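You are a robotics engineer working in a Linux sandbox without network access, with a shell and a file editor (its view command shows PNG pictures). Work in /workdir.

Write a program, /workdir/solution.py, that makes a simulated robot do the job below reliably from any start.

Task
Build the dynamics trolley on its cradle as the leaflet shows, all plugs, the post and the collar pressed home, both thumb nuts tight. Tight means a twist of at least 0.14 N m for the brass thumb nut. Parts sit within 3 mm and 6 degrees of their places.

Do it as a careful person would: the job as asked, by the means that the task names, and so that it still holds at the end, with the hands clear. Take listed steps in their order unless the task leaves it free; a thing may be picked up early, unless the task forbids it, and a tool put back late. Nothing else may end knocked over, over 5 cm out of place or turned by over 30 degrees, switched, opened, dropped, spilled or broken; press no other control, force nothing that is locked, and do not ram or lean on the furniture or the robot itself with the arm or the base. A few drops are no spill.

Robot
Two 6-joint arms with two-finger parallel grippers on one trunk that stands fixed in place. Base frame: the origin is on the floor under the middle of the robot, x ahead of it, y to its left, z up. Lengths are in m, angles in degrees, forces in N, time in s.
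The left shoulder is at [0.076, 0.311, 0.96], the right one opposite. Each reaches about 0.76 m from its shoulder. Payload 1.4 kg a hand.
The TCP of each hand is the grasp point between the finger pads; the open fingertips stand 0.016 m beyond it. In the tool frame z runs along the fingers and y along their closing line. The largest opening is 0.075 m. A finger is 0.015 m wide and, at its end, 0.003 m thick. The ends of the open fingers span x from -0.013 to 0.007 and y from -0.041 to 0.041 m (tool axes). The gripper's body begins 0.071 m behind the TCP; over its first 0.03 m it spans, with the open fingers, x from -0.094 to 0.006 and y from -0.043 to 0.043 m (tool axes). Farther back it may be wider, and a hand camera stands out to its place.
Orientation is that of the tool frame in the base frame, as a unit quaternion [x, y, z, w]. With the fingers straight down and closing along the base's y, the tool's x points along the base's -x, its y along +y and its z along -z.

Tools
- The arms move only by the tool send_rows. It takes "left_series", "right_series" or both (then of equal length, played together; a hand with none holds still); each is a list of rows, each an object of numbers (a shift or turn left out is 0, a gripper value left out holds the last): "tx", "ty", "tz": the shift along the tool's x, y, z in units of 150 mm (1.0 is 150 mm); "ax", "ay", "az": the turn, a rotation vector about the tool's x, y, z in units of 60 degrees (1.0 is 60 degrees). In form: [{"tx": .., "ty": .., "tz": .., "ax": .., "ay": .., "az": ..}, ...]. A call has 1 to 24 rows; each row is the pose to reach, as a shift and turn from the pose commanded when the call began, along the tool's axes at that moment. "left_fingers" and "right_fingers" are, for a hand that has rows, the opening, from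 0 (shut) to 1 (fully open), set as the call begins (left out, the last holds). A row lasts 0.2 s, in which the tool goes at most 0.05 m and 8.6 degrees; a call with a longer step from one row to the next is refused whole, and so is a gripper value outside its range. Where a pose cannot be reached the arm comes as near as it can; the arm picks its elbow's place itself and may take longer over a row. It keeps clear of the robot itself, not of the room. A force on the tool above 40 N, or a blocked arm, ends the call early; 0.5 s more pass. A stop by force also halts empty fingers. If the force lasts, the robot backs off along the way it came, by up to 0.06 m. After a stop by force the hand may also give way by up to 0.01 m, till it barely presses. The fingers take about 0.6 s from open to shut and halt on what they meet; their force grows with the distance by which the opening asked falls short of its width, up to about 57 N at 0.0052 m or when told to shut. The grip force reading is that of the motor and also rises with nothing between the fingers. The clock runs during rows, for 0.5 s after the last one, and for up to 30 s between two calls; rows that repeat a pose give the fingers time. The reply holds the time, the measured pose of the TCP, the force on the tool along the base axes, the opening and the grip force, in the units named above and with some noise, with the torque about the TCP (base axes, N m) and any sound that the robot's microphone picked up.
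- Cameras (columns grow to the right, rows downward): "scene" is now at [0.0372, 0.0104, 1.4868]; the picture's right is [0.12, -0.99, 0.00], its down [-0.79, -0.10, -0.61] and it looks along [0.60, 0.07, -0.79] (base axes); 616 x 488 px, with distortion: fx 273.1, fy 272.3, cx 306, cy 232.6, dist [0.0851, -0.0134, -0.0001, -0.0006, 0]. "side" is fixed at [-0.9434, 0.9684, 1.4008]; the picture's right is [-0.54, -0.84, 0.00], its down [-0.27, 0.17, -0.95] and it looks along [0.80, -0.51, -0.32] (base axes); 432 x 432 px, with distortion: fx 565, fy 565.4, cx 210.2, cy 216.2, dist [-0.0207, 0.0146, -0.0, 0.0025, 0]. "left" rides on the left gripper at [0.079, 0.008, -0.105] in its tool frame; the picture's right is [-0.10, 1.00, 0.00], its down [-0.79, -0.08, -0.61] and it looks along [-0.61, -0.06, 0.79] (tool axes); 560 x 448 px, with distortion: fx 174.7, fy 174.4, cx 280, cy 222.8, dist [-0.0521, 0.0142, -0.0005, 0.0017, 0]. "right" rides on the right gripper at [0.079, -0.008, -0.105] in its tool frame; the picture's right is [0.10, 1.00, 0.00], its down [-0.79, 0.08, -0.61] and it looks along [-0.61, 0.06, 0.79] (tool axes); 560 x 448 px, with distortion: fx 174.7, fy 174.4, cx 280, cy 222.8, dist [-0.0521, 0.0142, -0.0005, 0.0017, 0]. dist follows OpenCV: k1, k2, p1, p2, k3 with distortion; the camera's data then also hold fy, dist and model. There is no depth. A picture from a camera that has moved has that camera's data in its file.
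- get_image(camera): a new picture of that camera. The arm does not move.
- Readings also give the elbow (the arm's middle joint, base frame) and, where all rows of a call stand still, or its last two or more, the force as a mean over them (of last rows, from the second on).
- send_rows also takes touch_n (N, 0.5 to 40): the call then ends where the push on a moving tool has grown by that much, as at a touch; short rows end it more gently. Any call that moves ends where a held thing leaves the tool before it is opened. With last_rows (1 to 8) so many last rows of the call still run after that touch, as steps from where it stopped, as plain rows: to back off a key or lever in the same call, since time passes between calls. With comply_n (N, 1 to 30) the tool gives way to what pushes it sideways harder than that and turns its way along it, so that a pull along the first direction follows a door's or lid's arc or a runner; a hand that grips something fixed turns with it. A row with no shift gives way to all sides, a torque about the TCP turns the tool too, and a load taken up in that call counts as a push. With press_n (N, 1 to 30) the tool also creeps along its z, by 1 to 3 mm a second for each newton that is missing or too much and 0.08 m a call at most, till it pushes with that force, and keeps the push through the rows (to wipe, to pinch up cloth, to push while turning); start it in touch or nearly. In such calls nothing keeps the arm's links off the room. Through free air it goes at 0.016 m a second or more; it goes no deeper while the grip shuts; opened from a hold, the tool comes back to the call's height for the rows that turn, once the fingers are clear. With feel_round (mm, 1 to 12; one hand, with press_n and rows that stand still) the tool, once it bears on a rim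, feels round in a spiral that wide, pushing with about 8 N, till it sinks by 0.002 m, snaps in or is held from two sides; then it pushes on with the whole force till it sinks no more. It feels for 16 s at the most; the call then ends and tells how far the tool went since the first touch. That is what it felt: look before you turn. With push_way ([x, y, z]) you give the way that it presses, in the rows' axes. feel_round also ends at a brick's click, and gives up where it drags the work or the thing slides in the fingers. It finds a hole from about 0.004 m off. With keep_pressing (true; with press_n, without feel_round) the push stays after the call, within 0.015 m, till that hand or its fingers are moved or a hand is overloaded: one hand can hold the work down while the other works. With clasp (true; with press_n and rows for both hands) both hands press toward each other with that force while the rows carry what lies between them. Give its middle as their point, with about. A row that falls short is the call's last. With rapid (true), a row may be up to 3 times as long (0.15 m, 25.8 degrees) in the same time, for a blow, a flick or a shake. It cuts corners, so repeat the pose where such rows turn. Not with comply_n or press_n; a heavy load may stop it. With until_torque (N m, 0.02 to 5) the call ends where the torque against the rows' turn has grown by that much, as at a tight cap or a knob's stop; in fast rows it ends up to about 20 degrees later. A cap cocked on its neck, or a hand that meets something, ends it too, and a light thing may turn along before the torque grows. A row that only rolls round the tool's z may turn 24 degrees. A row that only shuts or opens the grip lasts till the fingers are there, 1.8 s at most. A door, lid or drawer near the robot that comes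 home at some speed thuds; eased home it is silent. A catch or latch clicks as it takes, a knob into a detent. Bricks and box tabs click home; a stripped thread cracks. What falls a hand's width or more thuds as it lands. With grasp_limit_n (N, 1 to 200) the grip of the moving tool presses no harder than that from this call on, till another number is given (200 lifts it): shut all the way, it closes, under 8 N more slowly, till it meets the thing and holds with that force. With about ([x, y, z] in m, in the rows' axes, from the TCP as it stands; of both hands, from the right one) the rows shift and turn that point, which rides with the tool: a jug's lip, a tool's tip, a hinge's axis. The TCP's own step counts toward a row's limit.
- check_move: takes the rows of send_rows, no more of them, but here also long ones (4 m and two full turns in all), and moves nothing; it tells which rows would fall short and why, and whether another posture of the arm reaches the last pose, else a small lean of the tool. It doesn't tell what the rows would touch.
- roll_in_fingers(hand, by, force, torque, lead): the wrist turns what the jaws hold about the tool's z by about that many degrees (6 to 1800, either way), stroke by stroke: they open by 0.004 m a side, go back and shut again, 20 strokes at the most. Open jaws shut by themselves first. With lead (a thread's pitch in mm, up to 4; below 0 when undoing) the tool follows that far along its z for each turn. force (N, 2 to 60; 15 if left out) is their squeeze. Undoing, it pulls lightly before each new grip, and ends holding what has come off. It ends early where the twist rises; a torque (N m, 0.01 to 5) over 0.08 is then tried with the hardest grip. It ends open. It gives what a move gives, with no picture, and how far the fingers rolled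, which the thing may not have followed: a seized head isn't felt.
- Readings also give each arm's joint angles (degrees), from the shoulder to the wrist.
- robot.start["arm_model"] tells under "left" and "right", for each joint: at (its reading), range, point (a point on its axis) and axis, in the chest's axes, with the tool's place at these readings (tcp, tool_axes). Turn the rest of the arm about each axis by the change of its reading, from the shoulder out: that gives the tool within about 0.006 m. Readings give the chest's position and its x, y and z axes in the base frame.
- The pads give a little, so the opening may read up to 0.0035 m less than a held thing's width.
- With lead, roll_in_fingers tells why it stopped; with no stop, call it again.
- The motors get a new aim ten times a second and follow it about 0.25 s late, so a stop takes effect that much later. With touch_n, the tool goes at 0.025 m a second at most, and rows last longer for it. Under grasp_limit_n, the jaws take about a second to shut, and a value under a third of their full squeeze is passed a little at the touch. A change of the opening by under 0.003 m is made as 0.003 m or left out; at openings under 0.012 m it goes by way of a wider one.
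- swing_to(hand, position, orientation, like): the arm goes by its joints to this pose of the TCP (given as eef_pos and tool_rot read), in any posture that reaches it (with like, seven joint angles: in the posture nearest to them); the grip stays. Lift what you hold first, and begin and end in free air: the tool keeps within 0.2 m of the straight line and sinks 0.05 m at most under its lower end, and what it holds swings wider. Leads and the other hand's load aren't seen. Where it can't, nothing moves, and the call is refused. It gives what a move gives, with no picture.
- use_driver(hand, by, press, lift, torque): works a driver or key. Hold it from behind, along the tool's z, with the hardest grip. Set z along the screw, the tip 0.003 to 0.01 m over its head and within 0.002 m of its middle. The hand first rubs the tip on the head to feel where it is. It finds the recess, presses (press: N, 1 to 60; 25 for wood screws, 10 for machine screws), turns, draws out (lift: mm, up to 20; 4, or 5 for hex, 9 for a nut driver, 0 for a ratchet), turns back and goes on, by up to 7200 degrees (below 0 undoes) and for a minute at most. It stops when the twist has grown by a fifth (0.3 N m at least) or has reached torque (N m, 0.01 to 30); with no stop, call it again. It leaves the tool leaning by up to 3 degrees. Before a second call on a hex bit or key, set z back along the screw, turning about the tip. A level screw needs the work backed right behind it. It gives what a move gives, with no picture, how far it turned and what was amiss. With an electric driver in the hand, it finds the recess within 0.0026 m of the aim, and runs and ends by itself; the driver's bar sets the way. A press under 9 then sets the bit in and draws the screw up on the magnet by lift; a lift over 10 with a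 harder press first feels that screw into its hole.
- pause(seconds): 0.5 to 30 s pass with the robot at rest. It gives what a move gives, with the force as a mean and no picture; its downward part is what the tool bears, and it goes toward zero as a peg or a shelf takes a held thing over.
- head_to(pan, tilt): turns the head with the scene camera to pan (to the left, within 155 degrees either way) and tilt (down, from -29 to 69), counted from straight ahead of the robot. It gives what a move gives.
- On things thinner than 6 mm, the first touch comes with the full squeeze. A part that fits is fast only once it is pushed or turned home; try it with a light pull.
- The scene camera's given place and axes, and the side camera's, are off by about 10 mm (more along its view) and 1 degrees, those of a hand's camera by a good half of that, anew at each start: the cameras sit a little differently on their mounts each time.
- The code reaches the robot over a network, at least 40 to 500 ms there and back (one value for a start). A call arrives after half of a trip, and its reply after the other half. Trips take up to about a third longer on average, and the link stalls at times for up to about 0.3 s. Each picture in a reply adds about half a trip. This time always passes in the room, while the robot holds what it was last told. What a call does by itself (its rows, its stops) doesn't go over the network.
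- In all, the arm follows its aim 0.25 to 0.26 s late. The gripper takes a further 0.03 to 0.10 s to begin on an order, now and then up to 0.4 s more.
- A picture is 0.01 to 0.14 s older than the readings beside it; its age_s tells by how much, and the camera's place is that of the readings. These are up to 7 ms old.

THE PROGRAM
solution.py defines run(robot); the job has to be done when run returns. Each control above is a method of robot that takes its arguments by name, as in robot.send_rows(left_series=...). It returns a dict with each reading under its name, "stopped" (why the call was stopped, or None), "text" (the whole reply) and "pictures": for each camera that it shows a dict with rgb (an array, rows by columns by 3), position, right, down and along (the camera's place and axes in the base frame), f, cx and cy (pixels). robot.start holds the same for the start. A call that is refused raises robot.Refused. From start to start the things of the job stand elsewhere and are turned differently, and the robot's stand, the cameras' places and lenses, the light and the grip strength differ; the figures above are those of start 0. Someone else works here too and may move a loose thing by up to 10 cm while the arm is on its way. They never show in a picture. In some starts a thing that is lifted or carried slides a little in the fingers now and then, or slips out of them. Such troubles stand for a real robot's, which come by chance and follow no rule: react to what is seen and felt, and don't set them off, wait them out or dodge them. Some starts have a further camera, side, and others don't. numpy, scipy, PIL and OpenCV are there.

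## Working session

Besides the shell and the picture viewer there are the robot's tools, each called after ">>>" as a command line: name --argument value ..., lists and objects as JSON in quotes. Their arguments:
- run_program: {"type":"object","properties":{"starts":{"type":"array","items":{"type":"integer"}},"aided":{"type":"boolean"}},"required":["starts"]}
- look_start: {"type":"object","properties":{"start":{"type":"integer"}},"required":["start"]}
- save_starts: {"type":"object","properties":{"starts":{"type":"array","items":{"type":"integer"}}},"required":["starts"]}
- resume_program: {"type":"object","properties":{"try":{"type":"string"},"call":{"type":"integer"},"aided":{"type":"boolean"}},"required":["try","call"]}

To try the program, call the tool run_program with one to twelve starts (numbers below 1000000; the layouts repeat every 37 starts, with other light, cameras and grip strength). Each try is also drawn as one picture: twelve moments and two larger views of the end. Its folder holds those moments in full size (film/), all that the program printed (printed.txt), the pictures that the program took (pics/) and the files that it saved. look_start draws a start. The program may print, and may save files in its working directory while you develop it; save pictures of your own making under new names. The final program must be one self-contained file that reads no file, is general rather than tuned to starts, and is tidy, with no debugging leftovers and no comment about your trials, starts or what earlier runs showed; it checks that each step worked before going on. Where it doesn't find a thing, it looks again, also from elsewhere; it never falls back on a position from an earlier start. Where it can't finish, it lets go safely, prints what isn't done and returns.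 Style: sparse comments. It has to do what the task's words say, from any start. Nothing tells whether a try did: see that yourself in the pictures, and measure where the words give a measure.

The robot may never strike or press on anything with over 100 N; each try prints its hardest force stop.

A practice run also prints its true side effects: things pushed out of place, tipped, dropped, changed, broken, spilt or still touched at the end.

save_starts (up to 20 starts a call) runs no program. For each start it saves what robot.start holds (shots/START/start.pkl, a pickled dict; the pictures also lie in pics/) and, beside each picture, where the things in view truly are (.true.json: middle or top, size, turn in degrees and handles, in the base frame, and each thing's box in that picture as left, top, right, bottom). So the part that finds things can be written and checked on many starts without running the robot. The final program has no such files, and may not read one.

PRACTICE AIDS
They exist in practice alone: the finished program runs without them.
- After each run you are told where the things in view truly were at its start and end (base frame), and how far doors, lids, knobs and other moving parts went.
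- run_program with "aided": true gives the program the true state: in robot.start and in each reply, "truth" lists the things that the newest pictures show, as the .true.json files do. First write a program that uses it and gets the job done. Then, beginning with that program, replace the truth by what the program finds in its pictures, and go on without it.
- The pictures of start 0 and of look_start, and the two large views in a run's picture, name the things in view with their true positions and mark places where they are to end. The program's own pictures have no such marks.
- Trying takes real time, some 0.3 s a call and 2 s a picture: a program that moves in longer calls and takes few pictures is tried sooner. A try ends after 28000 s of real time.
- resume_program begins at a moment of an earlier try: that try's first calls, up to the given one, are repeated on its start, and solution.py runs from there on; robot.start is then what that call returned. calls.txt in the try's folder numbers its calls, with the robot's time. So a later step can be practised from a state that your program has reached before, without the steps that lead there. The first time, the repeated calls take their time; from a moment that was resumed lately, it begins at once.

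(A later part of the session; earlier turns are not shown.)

View /workdir/tmp/a.png

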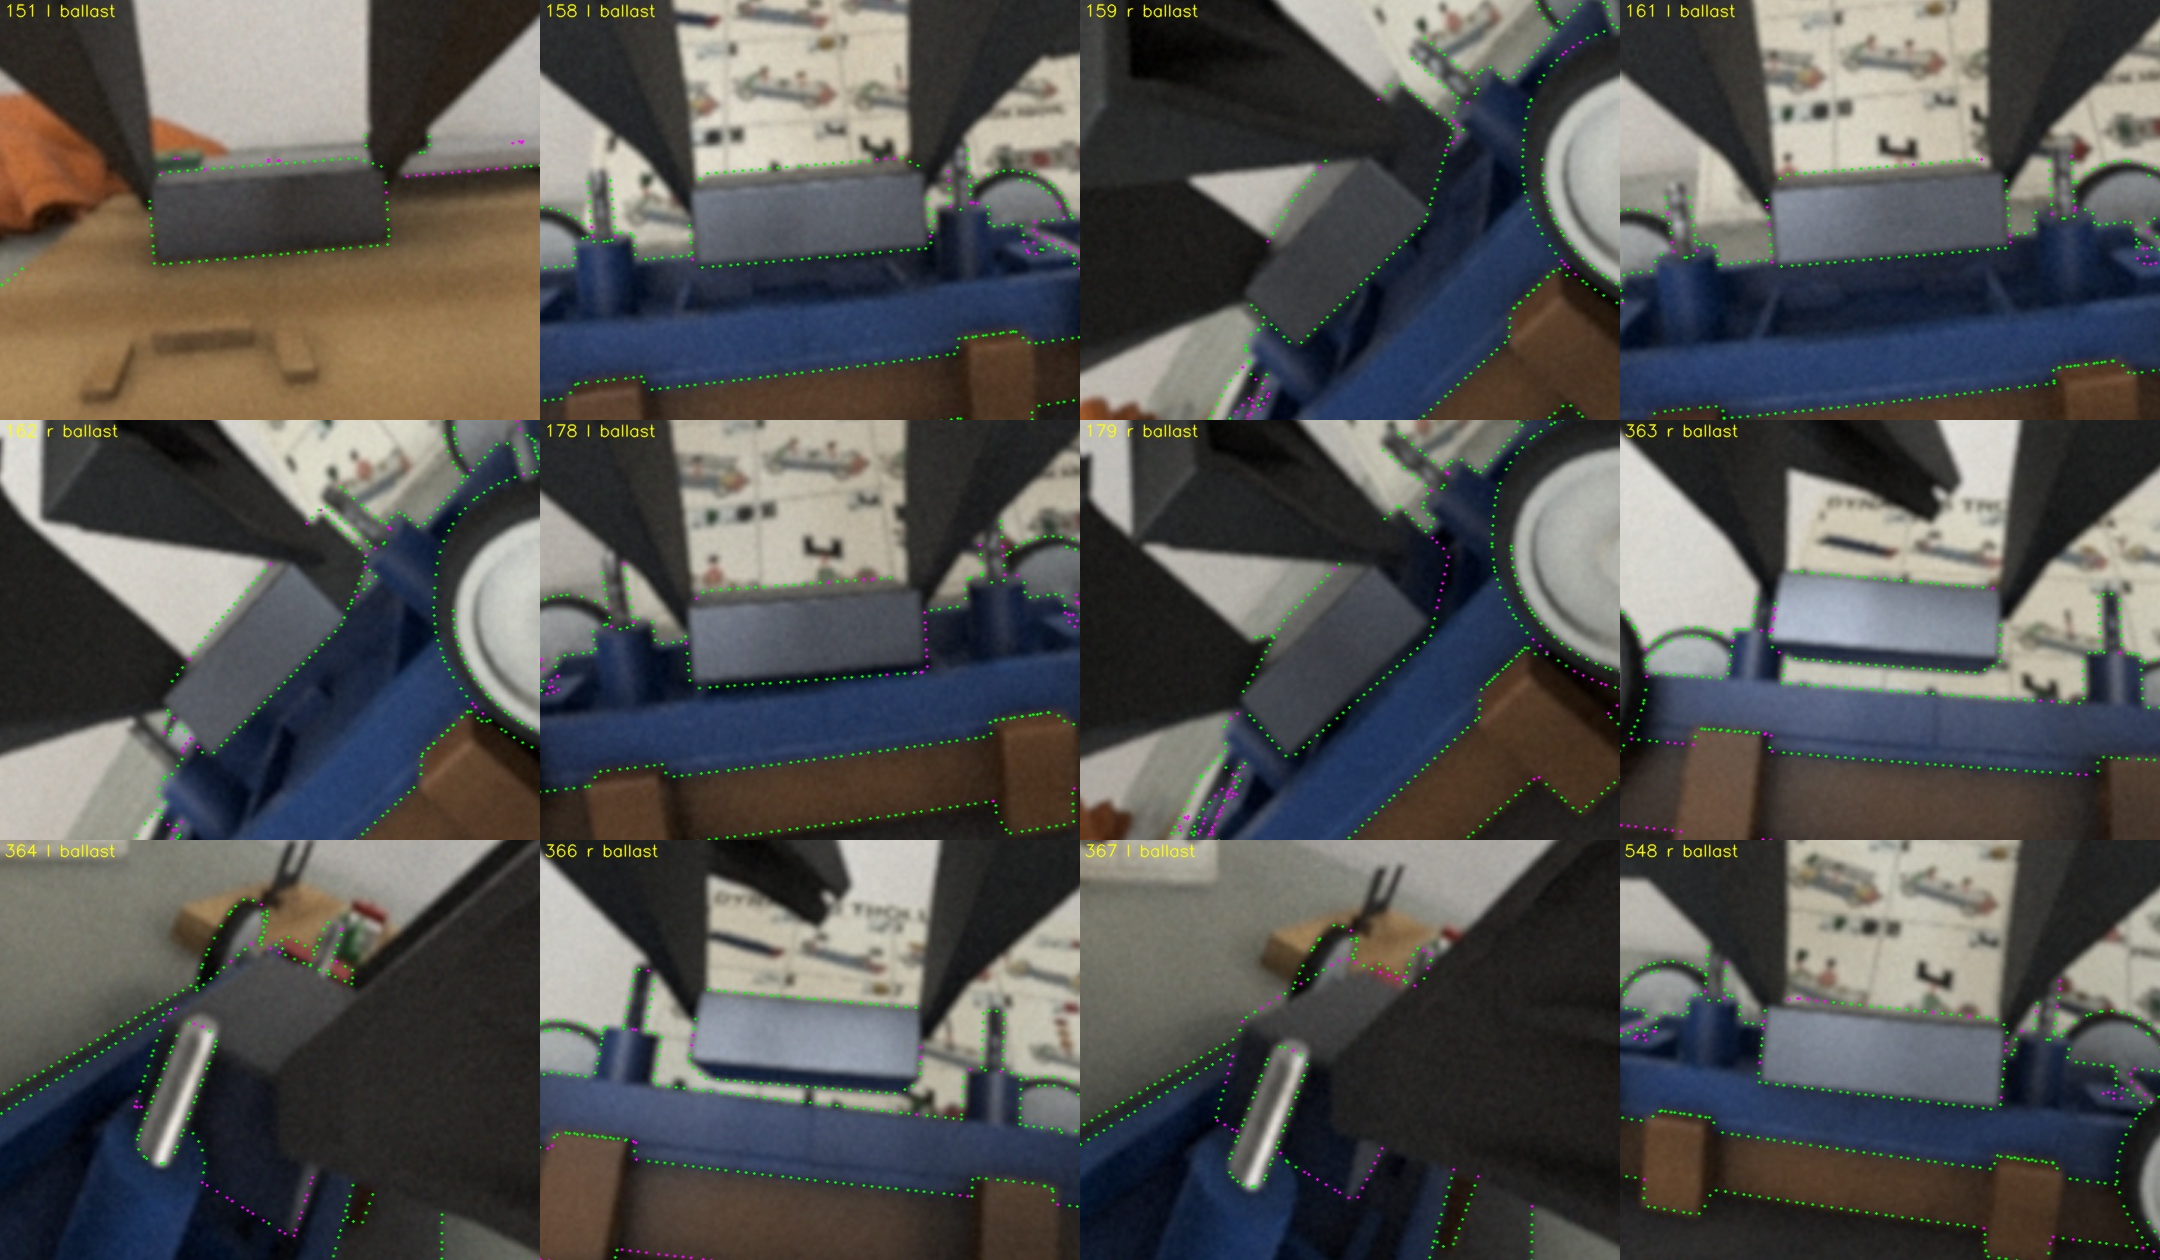

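```bash
cd /workdir; wc -l src/*
```

```text
   217 src/a_geom.py
   177 src/b_models.py
   142 src/c_view.py
    71 src/d_chain.py
   176 src/e_belief.py
   137 src/f_hand.py
   262 src/g_cell.py
   280 src/h_find.py
   188 src/i_plan.py
   472 src/j_build.py
    91 src/k_turn.py
   137 src/l_run.py
  2350 total
```

```bash
cd /workdir; cat src/j_build.py | head -420
```

```text
class Handler(Planner):
    """Picks parts up, passes them on and lays them down."""

    def holder(self, part):
        return part.parent if part.parent in self.hands else None

    def grip_on(self, part):
        hand = part.parent
        return Grip(hand, inv(part.local), hand.width)

    def way_out(self, hand, tool, width):
        """An opening, and the direction in which the open fingers get clear most freely."""
        options, back = [], -tool[:3, 2]
        inward = unit((hand.chain.points[0] - tool[:3, 3]) * (1, 1, 0))
        for play, way in itertools.product((PLAY, PLAY + 4, PLAY + 10), unit(np.array([EZ, EZ + back, back, back + 0.6 * inward]))):
            opening = min(max(width + play, 13), 75)
            tools = np.array([at(*way * d) @ tool for d in range(0, 46, 5)])
            gaps = self.gaps(tools, hand_points(hand.name, opening), 7)
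            options.append((gaps.min() + 0.5 * gaps.mean() + 0.3 * min(hand.room(tools).min(), 8), opening, way))
        return max(options, key=lambda option: option[0])[1:]

    def let_go(self, hand):
        hand.held = None
        opening, way = self.way_out(hand, hand.pose, max(hand.width, hand.opening - PLAY))
        self.relax(hand, opening)
        self.slide(hand, at(*way * 40) @ hand.pose, 8)

    def back_off(self, hand):
        """Leaves a part to the other hand."""
        hand.held = None
        self.relax(hand, max(hand.width + PLAY, hand.opening, 13))
        self.slide(hand, hand.pose @ at(z=-55), 8)

    def shut(self, hand, part, width, squeeze):
        self.relax(hand, 0, grasp_limit_n=squeeze)
        hand.width, hand.emptied = width, False
        for _ in range(3):
            if hand.opening > width + 1:
                self.relax(hand)
        if not self.grips_something(hand) or hand.opening > width + 2:
            raise Trouble(f'the {hand.name} fingers missed the {part.name}')

    @staticmethod
    def grips_something(hand):
        return hand.opening > hand.width - 4.5 and not (hand.emptied and hand.opening < 3)

    def close_on(self, part, grip, way, squeeze=200):
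        """Lines the open fingers up short of a part, goes in along the way and shuts them."""
        hand, tool = grip.hand, part.pose @ grip.pose
        near = at(*way * ((hand.pose[:3, 3] - tool[:3, 3]) @ way)) @ tool
        self.settle(hand, near, apply(near, (0, 0, 12)), spread((1.2, 1.2, 2.5), 1.5), 3)
        self.slide(hand, tool, 6, free=False)
        if self.settle(hand, tool, apply(tool, (0, 0, 12)), spread((0.9, 0.9, 0.8), 1.5), 4) > 4:
            raise Trouble(f'the {hand.name} fingers do not get to the {part.name}')
        self.shut(hand, part, grip.width, squeeze)
        hand.held = part

    def approach(self, part, grip):
        """Brings the open fingers close to a part that stands still and makes sure that it is there; returns their way out."""
        hand = grip.hand
        opening, way = self.way_out(hand, part.pose @ grip.pose, grip.width)
        self.travel(hand, at(*way * 45) @ part.pose @ grip.pose, opening)
        first = self.look(hand, *self.surroundings(part), part).get(part, 0)
        if first >= part.kind.shows:
            self.slide(hand, at(*way * 18) @ part.pose @ grip.pose)
        if first < part.kind.shows or self.look(hand, *self.surroundings(part), part).get(part, 1) < part.kind.shows - 0.1:
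            raise Trouble(f'the {part.name} is not where it was')
        return way

    def grasp(self, part, grip, squeeze=200):
        self.close_on(part, grip, self.approach(part, grip), squeeze)
        part.loosen(spread((0.4, 0.4, 0.1), (0.3, 0.3, 1)))
        self.look(grip.hand, *self.surroundings(part), part)
        part.attach(grip.hand)
        part.loosen(spread(0.25, 0.7))
        self.slide(grip.hand, at(z=32) @ grip.hand.pose, 6, free=False)
        part.loosen(spread((0.5, 0.1, 0.5), (0.3, 1.5, 0.3)), grip.hand.pose)

    def draw(self, card, whim):
        """Takes a card that stands too far off for a square grip: pinched lightly at its top, it swings flat to the pads."""
        poses, widths, costs, _ = card.kind.grips
        top = card.shape.high[:, 2].max()
        bites = top - apply(poses, TIPS)[..., 2].min(1)
        chosen = (bites > 7) & (bites < 11) & (poses[:, 2, 2] < -0.8) & (poses[:, 2, 3] > top)
        extra = costs[chosen] + whim * self.belief.random.random(chosen.sum())
        for pitch, side, hand in itertools.product(range(10, 46, 5), BOTH, self.hands):
            askew, width = at(z=top - 4) @ turn(EX, side * pitch) @ at(z=4 - top), 2 + 8 * np.tan(np.radians(pitch))
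            stand = Stand(self, hand, card, card.pose @ askew, poses[chosen], np.full(len(extra), width + 4), 32, 0.5)
            stand.costs[stand.room < 4] = np.inf
            for i in stand.choice(extra, 3):
                flat = Grip(hand, inv(card.pose @ askew) @ stand.best(i)[1], widths[0])
                if self.plan(card, flat)[1]:
                    self.grasp(card, Grip(hand, askew @ flat.pose, width), 10)
                    card.local = card.local @ askew
                    card.loosen(spread((1.5, 0.3, 1.5), (1, 3, 1)), hand.pose)
                    return self.shut(hand, card, flat.width, 200)
        raise Trouble('no hand gets at the card')

    def study(self, eyes, part, *others, trust=1):
        """Looks at a held part and at other things, and follows the part if it has slid in the fingers."""
        hand = self.holder(part)
        if not self.grips_something(hand):
            raise Trouble(f'the {part.name} slipped out')
        for eye in eyes:
            self.look(eye, *others)
        guesses = [(part.local, spread((shift, 0.1, shift), (0.2, swing, 0.2))) for shift, swing in ((0.15, 0.4), (2, 1.5), (5, 4))]
        guesses += [(at(z=10) @ turn(EY, a) @ at(z=-10) @ part.local, spread((4, 0.1, 4), (0.2, 10, 0.2))) for a in (-20, 20, -45, 45)]
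        if self.locate(part, eyes, guesses, hand.pose, trust) < 0.15 and len(eyes) > 1 and hand.opening < 3:
            hand.emptied = True
            raise Trouble(f'the {part.name} does not show in the fingers')

    def hand_over(self, part, grip):
        giver, taker = self.holder(part), grip.hand
        pose = self.meeting(part, self.grip_on(part), grip)
        if pose is None:
            raise Trouble(f'the hands cannot meet at the {part.name}')
        waiting, opening = pose @ grip.pose @ at(z=-45), max(grip.width + PLAY, 13)
        self.travel(giver, pose @ inv(part.local))
        if self.route(taker, taker.joints(waiting)) is None:
            self.travel(taker, waiting, opening)
            self.travel(giver, pose @ inv(part.local), shoo=False)
        self.travel(taker, part.pose @ grip.pose @ at(z=-45), opening, shoo=False)
        self.study([giver, taker], part)
        if self.hands_gap(self.grip_on(part), grip) < 1:
            raise Trouble(f'the {part.name} has slid in the fingers')
        self.slide(taker, part.pose @ grip.pose @ at(z=-22))
        self.study([giver, taker], part)
        self.close_on(part, grip, -taker.pose[:3, 2])
        part.loosen(spread(0.3, 1))
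        self.look(giver, part)
        self.look(taker, part)
        part.attach(taker)
        self.back_off(giver)
        part.loosen(spread(0.3, 1))
        self.study([taker, giver], part)

    def set_down(self, part):
        """Lays a held part on a free spot of the table."""
        hand, kind = self.holder(part), part.kind
        near = self.table.shape.low[0, 0] + 55
        spots = np.array([(near + x, y, TABLE) for x in range(0, 150, 20) for y in range(-240, 241, 30)], float)
        free = self.gaps(np.eye(4), spots[:, None] + 12 * EZ, 150, [self.table]) - kind.shape.radius
        spots = spots[np.argsort(-np.minimum(free, 40) - 0.03 * hand.side * spots[:, 1])[:8]]
        rests = [rest @ same for rest in resting_poses(kind) for same in kind.same]
        hanging = turn(EY, 180) @ part.local
        rests.append(at(*-apply(hanging, kind.shape.centre) * (1, 1, 0)) @ hanging)
        points, options = np.vstack([self.load_points(hand), hand_points(hand.name, hand.opening + PLAY)]), []
        for rest in rests:
            tool = rest @ inv(part.local)
            tool = at(z=0.5 - apply(tool, points)[:, 2].min()) @ tool
            drop = apply(tool @ part.local, kind.shape.corners)[:, 2].min()
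            tools = np.array([at(*spot) @ turn(EZ, yaw) @ tool for spot in spots for yaw in range(0, 360, 20)])
            room = np.minimum(hand.room(tools), hand.room(at(z=40) @ tools))
            costs = 0.3 * drop + tool[2, 2] + 3 * (rest is rests[-1]) - 0.03 * np.minimum(room, 25)
            options += [(cost, T) for cost, T in zip(costs[room > 6], tools[room > 6])]
        for _, tool in sorted(options, key=lambda option: option[0])[:300]:
            if self.gaps(tool, points, 12, [self.table]) >= 12:
                self.travel(hand, at(z=35) @ tool)
                self.slide(hand, tool, 5, free=False)
                part.attach(self.table)
                return self.let_go(hand)
        raise Trouble(f'there is no room to lay the {part.name} down')


class Fitter(Handler):
    """Sets held parts into their seats."""

    def watch(self, hand, part, tool):
        """Takes the free hand's camera to where it sees the seat from another side; returns that hand."""
        other, point = self.other(hand), apply(tool @ part.local, part.shape.centre)
        self.send(other, [other.aim], 13)
        tools, sights, lengths = self.viewpoints(other, point, 130, 0.03)
        own = unit(point - (tool @ hand.mount)[:3, 3])
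        merits = norm(np.cross(sights, own)) * norm(sights[:, :2]) ** 0.5 / lengths
        points = apply(tools, np.vstack([hand_points(other.name, other.opening, False), (-44, 0, -150), (-44, 0, -200)]))
        merits *= (other.side * (points[..., 1] - point[1])).min(1) > -45
        for q in (hand.q, hand.joints(tool)):
            merits *= hand.shape.distance(apply(inv(hand.pose_at(q)), points), 25).min(1) >= 25
            merits *= norm(points[:, :, None] - hand.spheres(q)[8:]).min((1, 2)) > 70
        bodies, found = self.bodies(), []
        wanted = [bodies.index(b) for b in self.family(part.carrier) + [part]]
        for k in np.argsort(-merits)[:min(np.count_nonzero(merits), 300)]:
            q = other.joints(tools[k])
            if (all(norm(sights[k] - sights[j]) > 0.15 for _, j in found)
                    and all(self.arms_gap(other, q, p, 22) >= 22 for p in (hand.q, hand.joints(tool)))
                    and self.clearance(other, [q], 20)[0] >= 20):
                scene = [(b.shape, tools[k] if b is other else b.pose) for b in bodies]
                outline = Outline(other.picture, tools[k] @ other.camera.local, scene, wanted)
                mine = outline.body == wanted[-1]
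                near = ~mine & (norm(outline.points - point) < 60)
                found.append((merits[k] * np.sqrt(mine.sum() * near.sum()) * lengths[k] ** 0.5, k))
                if len(found) == 10:
                    break
        for _, k in sorted(found, reverse=True):
            path = self.route(other, other.joints(tools[k]), 0)
            if path:
                self.follow(other, path)
                return [other]
        return []

    def offset(self, part):
        """The part's shift off its seat along the world's axes, and its angle to it."""
        seats = part.carrier.pose @ part.place @ part.kind.same
        seat = seats[np.argmax((seats[:, :3, :3] * part.pose[:3, :3]).sum((1, 2)))]
        turned = rotvec(seat[:3, :3].T @ part.pose[:3, :3])
        return part.pose[:3, 3] - seat[:3, 3], np.degrees(norm(turned[:2] if part.kind.round else turned))

    def height(self, part):
        return self.offset(part)[0][2]

    def is_started(self, part):
        shift, degrees = self.offset(part)
        return norm(shift[:2]) < 3 and degrees < 12 and shift[2] < part.travel - 2.3

    def is_home(self, part):
        shift, degrees = self.offset(part)
        return norm(shift[:2]) < 4 and degrees < 6 and shift[2] < (1.5 if part.kind.pressed else 3)

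    def release(self, part):
        hand = self.holder(part)
        part.attach(part.carrier)
        self.let_go(hand)

    def insert(self, part):
        """Carries a held part to its seat and works it in; returns the hands that have it in view."""
        hand, grip = self.holder(part), self.grip_on(part)
        stand = Stand(self, hand, part, part.carrier.pose @ part.place, grip.pose[None], np.array([grip.width]), part.travel + 10, 1, True)
        cost, tool = stand.best(0)
        if cost == np.inf:
            raise Trouble(f'the {part.name} cannot be set in with this grip')
        part.place = inv(part.carrier.pose) @ tool @ part.local
        self.travel(hand, at(z=part.travel + 17) @ tool)
        eyes = [hand] + self.watch(hand, part, tool)
        self.study(eyes, part, *self.family(self.cradle))
        for _ in (self.tip_in if part.kind.corner.any() else self.peck)(part, eyes):
            if self.has_entered(part):
                if part.kind.pressed:
                    return self.press_home(part)
                if self.lower_home(part):
                    return eyes
            self.lift_off(part)
        raise Trouble(f'the {part.name} does not go in')

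    def feelers(self, part, way=(0, 0)):
        """Joint moves that take a held part 1 mm up, to the side and along, each of which can be made while it rests on something."""
        J, joints = self.holder(part).jacobian((part.carrier.pose @ part.place)[:3, 3]), np.eye(6)
        up = joints[1] / J[2, 1]
        options = [(joints[j] - up * J[2, j]) * sign for j in (2, 3) for sign in BOTH]
        along = max((move for move in options if J[:2] @ move @ way >= 0),
                    key=lambda move: norm(J[:2] @ move) / (abs(move[1]) * (1 if move[1] * up[1] < 0 else 4) + 0.1))
        moves = np.array([up, joints[0] / norm(J[:2, 0]), along / norm(J[:2] @ along)])
        return moves, moves[1:] @ J[:2].T

    def sink(self, part, height):
        """Brings a held part to a height with the shoulder alone, which does not go astray at a touch."""
        hand = self.holder(part)
        change = self.feelers(part)[0][0] * (height - self.height(part))
        self.follow(hand, [hand.q + change / 2, hand.q + change], free=False)

    def lift_off(self, part):
        hand = self.holder(part)
        if self.height(part) < part.travel - 7:
            self.slide(hand, at(z=part.travel - self.height(part)) @ hand.pose, 4, free=False)
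        self.sink(part, part.travel + 7 + 4 * part.kind.corner.any())
        part.loosen(spread((0.2, 0.05, 0.2), (0.1, 0.5, 0.1)), hand.pose)

    def hovering(self, part, askew):
        """The tool's pose from which the shoulder alone lowers a part to its seat, or askew to it."""
        hand, up = self.holder(part), self.feelers(part)[0][0]
        touching = at(z=part.travel) @ part.carrier.pose @ part.place @ askew @ inv(part.local)
        return hand.pose_at(hand.nearest(touching) + (6 + 2 * part.kind.corner.any()) * up)

    def line_up(self, part, eyes, trust, askew=np.eye(4)):
        self.slide(self.holder(part), self.hovering(part, askew), 5, free=False)
        self.study(eyes, part, *self.family(self.cradle), trust=trust)

    def lower(self, part, askew=np.eye(4)):
        hand, tool = self.holder(part), self.hovering(part, askew)
        if norm((tool - hand.pose)[:3, 3]) > 4:
            self.slide(hand, tool, 5, free=False)
        self.settle(hand, tool, (tool @ part.local)[:3, 3], spread((0.55, 0.55, 1.8), 1.0), 6)
        self.sink(part, part.travel - 4.5)

    def peck(self, part, eyes):
        """Lowers a part at one place after another, the likeliest first, sweeps it sideways there and yields."""
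        hand = self.holder(part)
        outward = unit((part.pose[:3, 3] - hand.chain.points[0]) * (1, 1, 0))
        axes = np.array([outward, np.cross(EZ, outward)])
        places = np.stack(np.mgrid[-9:9.1:0.25, -9:9.1:0.25], -1)
        # The part may have slid along the pads unseen.
        closing = axes @ unit(hand.pose[:3, 1] * (1, 1, 0))
        odds = fresh = bell(norm(places) / 1.5) + 0.06 * bell(places @ closing / 1.3) * bell(norm(places) / 4.5)

        def swept(place):
            radial, sideways = np.moveaxis(places - place, -1, 0)
            return 0.9 * bell(radial / part.kind.play) * bell((sideways / 3) ** 3)

        seen = part.local
        for k in range(12):
            if k % 4 == 0:
                self.line_up(part, eyes, k == 0)
                odds, seen = fresh if norm((part.local - seen)[:3, 3]) > 2 else odds, part.local
            best = places.reshape(-1, 2)[cv2.filter2D(odds, -1, swept(0), borderType=cv2.BORDER_CONSTANT).argmax()]
            part.local = at(*-best @ axes @ hand.pose[:3, :3]) @ seen
            self.lower(part)
            odds = odds * (1 - swept(best + (outward @ self.offset(part)[0], 0)))
            self.sweep(part)
            yield
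            part.local = seen

    def has_dropped(self, part):
        return self.height(part) < part.travel - 5

    def sweep(self, part, span=2.8):
        """Bears lightly on a part and draws it to both sides with the first joint alone, till it drops."""
        hand, (moves, ways) = self.holder(part), self.feelers(part)
        bearing = self.push_aim(hand, -2 * EZ, part.pose[:3, 3])
        start = place = ways[0] @ self.offset(part)[0][:2]
        for way in BOTH:
            lead = place + 2.5 * way
            while span - way * place > 0.4 and abs(lead - place) < 11 and not self.has_dropped(part):
                lead += way * np.clip(span - way * place, 1.2, 2.5)
                aim = bearing + (lead - start) * moves[1]
                self.send(hand, [(hand.aim + aim) / 2, aim])
                place = ways[0] @ self.offset(part)[0][:2]

    def tip_in(self, part, eyes):
        """Lowers a block with one corner low, draws it along till the walls stop that corner and yields, time after time."""
        seat, along = part.carrier.pose @ part.place, self.feelers(part)[1][1]
        ahead = np.copysign(1, along @ seat[:2, :2])
        askew = at(*-2.2 * ahead) @ part.kind.rocked(*ahead)
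        for k in range(8):
            self.line_up(part, eyes, k < 2, askew)
            self.lower(part, askew)
            self.zigzag(part, along, 6.5 + k // 2)
            yield

    def zigzag(self, part, along, span, strokes=8):
        hand, (moves, ways) = self.holder(part), self.feelers(part, along)
        start, drag, lag = ways[1] @ self.offset(part)[0][:2], 3.0, 0.0
        for k in range(1, strokes + 1):
            if self.height(part) < part.travel - 4.5:
                break
            way = (-1) ** k
            goal = np.array([2.8 * way, start + span * k / strokes])
            gap = goal - ways @ self.offset(part)[0][:2]
            change = np.array([-5, gap[0] + way * drag, max(gap[1] + lag, 0)]) @ moves
            self.send(hand, [hand.q + hand.bias + change + np.sign(change) * hand.friction(hand.q)] * 2)
            gap = goal - ways @ self.offset(part)[0][:2]
            drag, lag = np.clip(drag + 0.6 * way * gap[0], 0, 12), np.clip(lag + 0.6 * gap[1], -2, 8)

    def gauge(self, part):
        """The height of a held part over its seat, from a picture, since a load bends the arm beyond its readings.

        It is infinite if the part is beside the seat."""
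        hand, saved = self.holder(part), self.belief.save()
        hand.loosen()
        self.look(hand, *self.family(self.cradle))
        shift = self.offset(part)[0]
        self.belief.restore(saved)
        return shift[2] if norm(shift[:2]) < 4 + 2 * part.kind.corner.any() else np.inf

    def has_entered(self, part):
        self.push(self.holder(part), -(6 if part.kind.pressed else 2.5) * EZ, part.pose[:3, 3])
        return self.height(part) < part.travel - 2 and self.gauge(part) < part.travel - 2.3

    def slide_home(self, part):
        self.slide(self.holder(part), at(z=-1) @ part.carrier.pose @ part.place @ inv(part.local), 4, free=False)

    def lower_home(self, part):
        """Takes a loose part that has entered down to its seat; returns whether it got there."""
        hand = self.holder(part)
        for again in (False, True):
            self.slide_home(part)
            if again:
                self.sweep(part)
            self.push(hand, -3 * EZ, part.pose[:3, 3])
            if self.gauge(part) < part.kind.falls + 0.5:
                self.relax(hand)
                return True
        return False

    def press_home(self, part):
        hand = self.holder(part)
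        other = self.other(hand)
        if self.height(part) > 7:
            self.slide_home(part)
        if np.abs(other.q - other.home).max() > 0.1:
            self.travel(other, other.home, shoo=False)
        self.press(hand, part, part.pose[:3, 3])
        if not part.snapped:
            part.loosen(spread((0.7, 0.2, 1.5), (0.3, 2, 0.3)), hand.pose)
            self.study([hand], part, *self.family(self.cradle))
            if not self.is_started(part):
                raise Trouble(f'the {part.name} has come out of its seat')
        return [hand]

    def press(self, hand, part, point):
        """Pushes down on a part, ever harder, till it snaps home."""
        outward = unit((point - hand.chain.points[0]) * (1, 1, 0))

        def is_borne(force):
            # The arm counts as blocked when its aim lies too deep; a push that leans outward needs less depth.
            aim = self.push_aim(hand, force, point)
            depth = unstep(inv(hand.chain.pose(hand.q)) @ hand.chain.pose(aim))
            return norm(depth[:3]) < 215 and np.degrees(norm(depth[3:])) < 35 and hand.chain.room(aim, 19) > 1

        with contextlib.suppress(Trouble):
            for size in (11, 15, 19, 22, 25, 28):
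                force = next(filter(is_borne, [size * (slant * outward - EZ) for slant in (0, 0.12, 0.25, -0.15)]), None)
                if force is None or part.snapped or norm(hand.force) > 33:
                    break
                self.push(hand, force, point)
        for size in (1.5, 0):
            self.push(hand, -size * EZ, point)

    def poke(self, part, choice):
        """Presses a part that stands in its seat home with the fingertips."""
        top = (part.carrier.pose @ part.place)[:3, 3] + part.kind.shape.high[:, 2].max() * EZ
        opening, options = part.kind.poke, []
```

```bash
cd /workdir; sed -n 420,480p src/j_build.py; cat src/k_turn.py src/l_run.py
```

```text
        opening, options = part.kind.poke, []
        leans = np.array([turn(EZ, yaw) @ turn(EY, 180 - lean) for yaw in range(0, 360, 15) for lean in range(-60, 61, 10)])
        ends = apply(leans, TIPS)
        lowest = np.where(np.abs(ends[:, :1, 2] - ends[:, 1:, 2]) < 1, ends.mean(1), ends[np.arange(len(ends)), ends[..., 2].argmin(1)])
        leans[:, :3, 3] = top - lowest
        for hand in self.hands:
            room = np.minimum(hand.room(leans), hand.room(at(z=30) @ leans))
            tools, room = leans[room > 0], room[room > 0]
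            if len(tools):
                gaps = self.gaps(tools, hand_points(hand.name, opening), 5, [part])
                costs = 2 * tools[:, 2, 2] - 0.05 * np.minimum(room, 20) - 0.2 * gaps + 0.002 * norm(top - hand.chain.points[0])
                costs += 0.1 * np.abs(hand.joints(tools)[:, 5]) + 0.5 * choice * self.belief.random.random(len(costs))
                options += [(cost, hand, T) for cost, T in zip(costs[gaps > 1.5], tools[gaps > 1.5])]
        if not options:
            raise Trouble(f'no fingertip gets at the {part.name}')
        _, hand, tool = min(options, key=lambda option: option[0])
        self.travel(hand, at(z=self.height(part) + 30) @ tool, 25)
        self.look(hand, *self.family(self.cradle))
        top_now = apply(part.pose, part.kind.shape.high[:, 2].max() * EZ)
        tool, point = at(*top_now - top) @ tool, apply(inv(tool), top)
        up = np.eye(6)[1] / hand.jacobian(top_now)[2, 1]
        ready = hand.pose_at(hand.nearest(tool) + 6 * up)
        self.slide(hand, ready, 6, opening=opening)
        self.settle(hand, ready, apply(ready, point), spread((0.8, 0.8, 2), 2.5), 4)
        self.follow(hand, [hand.q - 5 * up, hand.q - 10 * up], free=False)
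        self.press(hand, part, apply(hand.pose, point))
        self.slide(hand, at(z=35) @ hand.pose, 8, free=False)
        self.relax(hand, 25)
        return hand

    def review(self, part, eyes):
        """Looks how a part has come to rest at its seat; returns how well it shows."""
        self.chassis.loosen(spread((0.3, 0.3, 0.05), (0.05, 0.05, 0.2)))
        for eye in eyes:
            self.look(eye, *self.surroundings(part))
        guesses = [(part.local, spread((0.7, 0.7, 1.5), 2)), (part.place, spread(0.5, 1)), (part.local, spread(4, 8))]
        return self.locate(part, eyes, guesses)

    def confirm(self, part, eyes):
        """Sees that a part which has been let go is home, and presses it again if it has not snapped."""
        score = 1 if part.snapped else self.review(part, eyes)
        for choice in range(2):
            if part.kind.pressed and not part.snapped and self.is_started(part):
                hand = self.poke(part, choice)
                score = 1 if part.snapped else self.review(part, [hand])
        if part.kind.pressed:
            home = part.snapped or self.is_home(part) and score > part.kind.shows
        else:
            home = self.is_home(part) or score < 0.3
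        if not home:
            raise Trouble(f'the {part.name} is not home')
        part.put(part.carrier, part.place, spread(0.4, 0.5))
        part.seated = True
class Turner(Fitter):
    """Screws the thumb nuts down."""

    THREAD, FULL_TURN, NOTCH = 5.8, 2150, 15
    # The twist is taken well over the 0.14 N m that are asked, since the joints feel it only roughly.
    SQUEEZE, TIGHT = 42, 0.22

    def strokes(self, nut, seat):
        """A hand, and its grips in the seat's frame along the longest clockwise stroke that it can make."""
        poses, widths, costs, _ = nut.kind.grips
        chosen = np.flatnonzero((poses[:, 2, 2] < -0.3) & (costs < costs.min() + 1))
        best, count = (-np.inf, None, None), len(nut.kind.same)
        for hand in self.hands:
            stand = Stand(self, hand, nut, seat, poses[chosen], widths[chosen] + 4, 6, 1)
            for n, i in enumerate(chosen):
                ring = np.tile(stand.costs[n], 2)
                for first, length in itertools.product(range(count), range(4, 12)):
                    merit = length - 1.5 * ring[first:first + length].max() - 2 * costs[i]
                    if merit > best[0]:
                        tools = stand.tools[n, (first + np.arange(length)[::-1]) % count]
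                        gap = self.gaps(tools, hand_points(hand.name, widths[i] + PLAY + 4), 6.5, [nut]).min()
                        steady = np.abs(np.diff(hand.joints(tools), axis=0)).max() < 1
                        merit -= 0.7 * (6.5 - gap)
                        if steady and gap > 2.5 and merit > best[0]:
                            best = merit, hand, inv(seat) @ tools
        if best[1] is None:
            raise Trouble('no hand can turn the nut')
        return best[1:]

    def nut_place(self, nut, turned):
        return at(z=-self.THREAD * min(turned / self.FULL_TURN, 1)) @ nut.place

    def arc(self, hand, nut, grips, advance):
        """Joint angles along a stroke, which follows the thread and bears down a little."""
        places = [self.nut_place(nut, nut.turned + advance * k) for k in range(len(grips))]
        return [hand.nearest(T) for T in at(z=-0.5) @ nut.carrier.pose @ np.array(places) @ grips]

    def twists(self, hand, nut, path):
        """Makes a stroke by half notches and yields the clockwise twist that the joints give at each."""
        for before, q in zip(path, path[1:]):
            for half in np.linspace(before, q, 5)[1:].reshape(2, 2, 6):
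                self.follow(hand, list(half), free=False)
                yield (hand.torque + np.cross(hand.pose[:3, 3] - nut.pose[:3, 3], hand.force) / 1000)[2]

    def tighten(self, nut):
        hand, grips = self.strokes(nut, nut.carrier.pose @ self.nut_place(nut, np.inf))
        width, sweep = nut.kind.grips[1][0], self.NOTCH * (len(grips) - 1)
        self.approach(nut, Grip(hand, grips[0], width + 4))
        self.slide(hand, nut.pose @ grips[0], 7, opening=width + PLAY + 4)

        def rewind():
            self.relax(hand, width + PLAY + 4)
            self.follow(hand, self.arc(hand, nut, grips, 0)[-2::-1], free=False)

        def take_hold():
            nut.local = self.nut_place(nut, nut.turned)
            if nut.turned % 500 < sweep:
                self.look(hand, *self.surroundings(nut))
            tool = nut.pose @ grips[0]
            self.settle(hand, tool, apply(tool, (0, 0, 12)), spread(1.3, 2), 3)
            self.shut(hand, nut, width, self.SQUEEZE)

        while nut.turned + sweep < self.FULL_TURN:
            take_hold()
            self.follow(hand, self.arc(hand, nut, grips, self.NOTCH)[1:], free=False)
            nut.turned += sweep
            rewind()
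        # Strokes with open fingers tell how much of the twist is the joints' own friction.
        idle = []
        for _ in range(2):
            idle.append(list(self.twists(hand, nut, self.arc(hand, nut, grips, 0))))
            rewind()
        felt, limit, tight = [0], nut.turned + sweep + 450, False
        while nut.turned < limit and not tight:
            take_hold()
            for twist, friction in zip(self.twists(hand, nut, self.arc(hand, nut, grips, self.NOTCH)), np.mean(idle, 0)):
                nut.turned += self.NOTCH / 2
                felt.append(twist - friction)
                tight = np.mean(felt[-2:]) > self.TIGHT + 0.08 * (nut.turned < self.FULL_TURN + 20)
                if tight:
                    break
            else:
                rewind()
        self.let_go(hand)
        nut.put(nut.carrier, self.nut_place(nut, np.inf), spread((0.3, 0.3, 2.5), 0.5))
        self.look(hand, *self.family(self.cradle))
        left = self.height(nut) + self.THREAD
        if not tight or left > 2.5:
            nut.turned = self.FULL_TURN * np.clip(1 - left / self.THREAD, 0, 0.9)
            raise Trouble('the nut is not tight')
        nut.put(nut.carrier, self.nut_place(nut, np.inf), spread(0.3, 0.5))
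class Builder(Turner):
    """Works through the leaflet and deals with what goes wrong."""

    ATTEMPTS = 6

    def __init__(self, robot):
        super().__init__(robot)
        self.todo = list(STEPS)

    def bring(self, part, attempt):
        """Takes a part from wherever it is to its seat; returns the hands that have it in view."""
        whim, grips = 0.5 * attempt, None
        if self.holder(part):
            if attempt % 3 != 2:
                _, grips = self.plan(part, self.grip_on(part), whim)
            if grips is None:
                self.set_down(part)
        if part.snapped:
            return []
        if grips is None:
            if attempt or not part.found:
                eye = self.refind(part)
                if self.is_home(part) or part.kind.pressed and self.is_started(part):
                    return [eye]
            _, grips = self.plan(part, None, whim)
            if part.name == 'card' and (grips is None or grips[0].hand.room(part.pose @ grips[0].pose) < 2):
                self.draw(part, whim)
                return self.bring(part, 3 * attempt)
            if grips is None:
                raise Trouble(f'no grip brings the {part.name} to its place')
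            self.grasp(part, grips[0])
        for grip in grips[1:]:
            self.hand_over(part, grip)
        eyes = self.insert(part)
        self.release(part)
        return eyes

    def come_to_rest(self, hand):
        part = hand.held
        if part and part.parent is not hand:
            hand.held = None
        elif part and not self.grips_something(hand):
            hand.held = None
            self.lose(part, hand.pose[:3, 3])
        self.relax(hand)
        if not hand.synced:
            self.swing(hand, hand.q + hand.bias)

    def get_clear(self, hand):
        other, part = self.other(hand), hand.held
        if not part and other.held and norm(hand.pose[:3, 3] - other.pose[:3, 3]) < 150:
            self.back_off(hand)
        elif part and (part.snapped or part.kind.pressed and self.is_started(part)):
            self.release(part)
        elif self.clearance(hand, [hand.q], 10)[0] < 10:
            if part:
                self.slide(hand, at(z=part.travel + 10) @ hand.pose, 6, free=False)
            else:
                self.let_go(hand)

    def withdraw(self):
        """Gets both hands into free air, whatever they were doing."""
        loaded_first = sorted(self.hands, key=lambda hand: -norm(hand.aim - hand.q))
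        empty_first = sorted(self.hands, key=lambda hand: hand.held is not None)
        for action, hands in ((self.come_to_rest, loaded_first), (self.get_clear, empty_first)):
            for hand in hands:
                with contextlib.suppress(Trouble):
                    action(hand)

    def persist(self, what, action):
        """Calls an action with the number of the attempt till it works."""
        for attempt in range(self.ATTEMPTS):
            try:
                if attempt:
                    self.withdraw()
                return action(attempt)
            except FAULTS as trouble:
                print(f'{what.capitalize()}, attempt {attempt + 1}: {trouble}.')
        raise Trouble(f'{what} failed')

    def lean(self, card):
        """Lets the card go in a little aslant, as its slot allows, if the arms are too short to hold it upright there."""
        poses, widths, costs, _ = card.kind.grips
        for degrees, hand in itertools.product((0, 1.5, -1.5, 3, -3, 4.5, -4.5), self.hands):
            stand = Stand(self, hand, card, card.carrier.pose @ card.place @ turn(EX, degrees), poses, widths, card.travel + 18, 1)
            stand.costs[stand.room < 4] = np.inf
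            if len(stand.choice(costs, 6)) == 6:
                card.place = card.place @ turn(EX, degrees)
                return

    def mount(self, name, carrier, place, travel):
        part = self.current = min((p for p in self.parts if p.name == name and not p.seated), key=lambda p: not p.found)
        part.carrier, part.place, part.travel = next(b for b in self.things if b.name == carrier), place, travel

        if name == 'card':
            self.lean(part)

        def fit(attempt):
            eyes = self.bring(part, attempt) if not part.seated else []
            if not part.seated:
                self.confirm(part, eyes)
            for eye in eyes[1:]:
                self.travel(eye, eye.home)

        self.persist(f'fitting the {name}', fit)
        if name == 'nut':
            self.persist('tightening the nut', lambda attempt: self.tighten(part))

    def build(self):
        self.persist('looking round', lambda attempt: self.survey())
        while self.todo:
            self.mount(*self.todo[0])
            del self.todo[0]
        self.persist('parking the hands', lambda attempt: self.park())

    def give_up(self):
        """Lays down what is held and takes the hands away, as far as that can be done."""
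        def lay_down():
            for part in filter(self.holder, self.parts):
                self.set_down(part)

        for action in (self.withdraw, lay_down, self.park):
            try:
                action()
            except FAULTS as trouble:
                print(f'While clearing away: {trouble}.')


def run(robot):
    builder = Builder(robot)
    try:
        builder.build()
    except Trouble as trouble:
        builder.give_up()
        print(f'Stopped: {trouble}. Not done:', ', '.join(name for name, *_ in builder.todo) or 'parking the hands')
    else:
        print('The trolley is built.')
```

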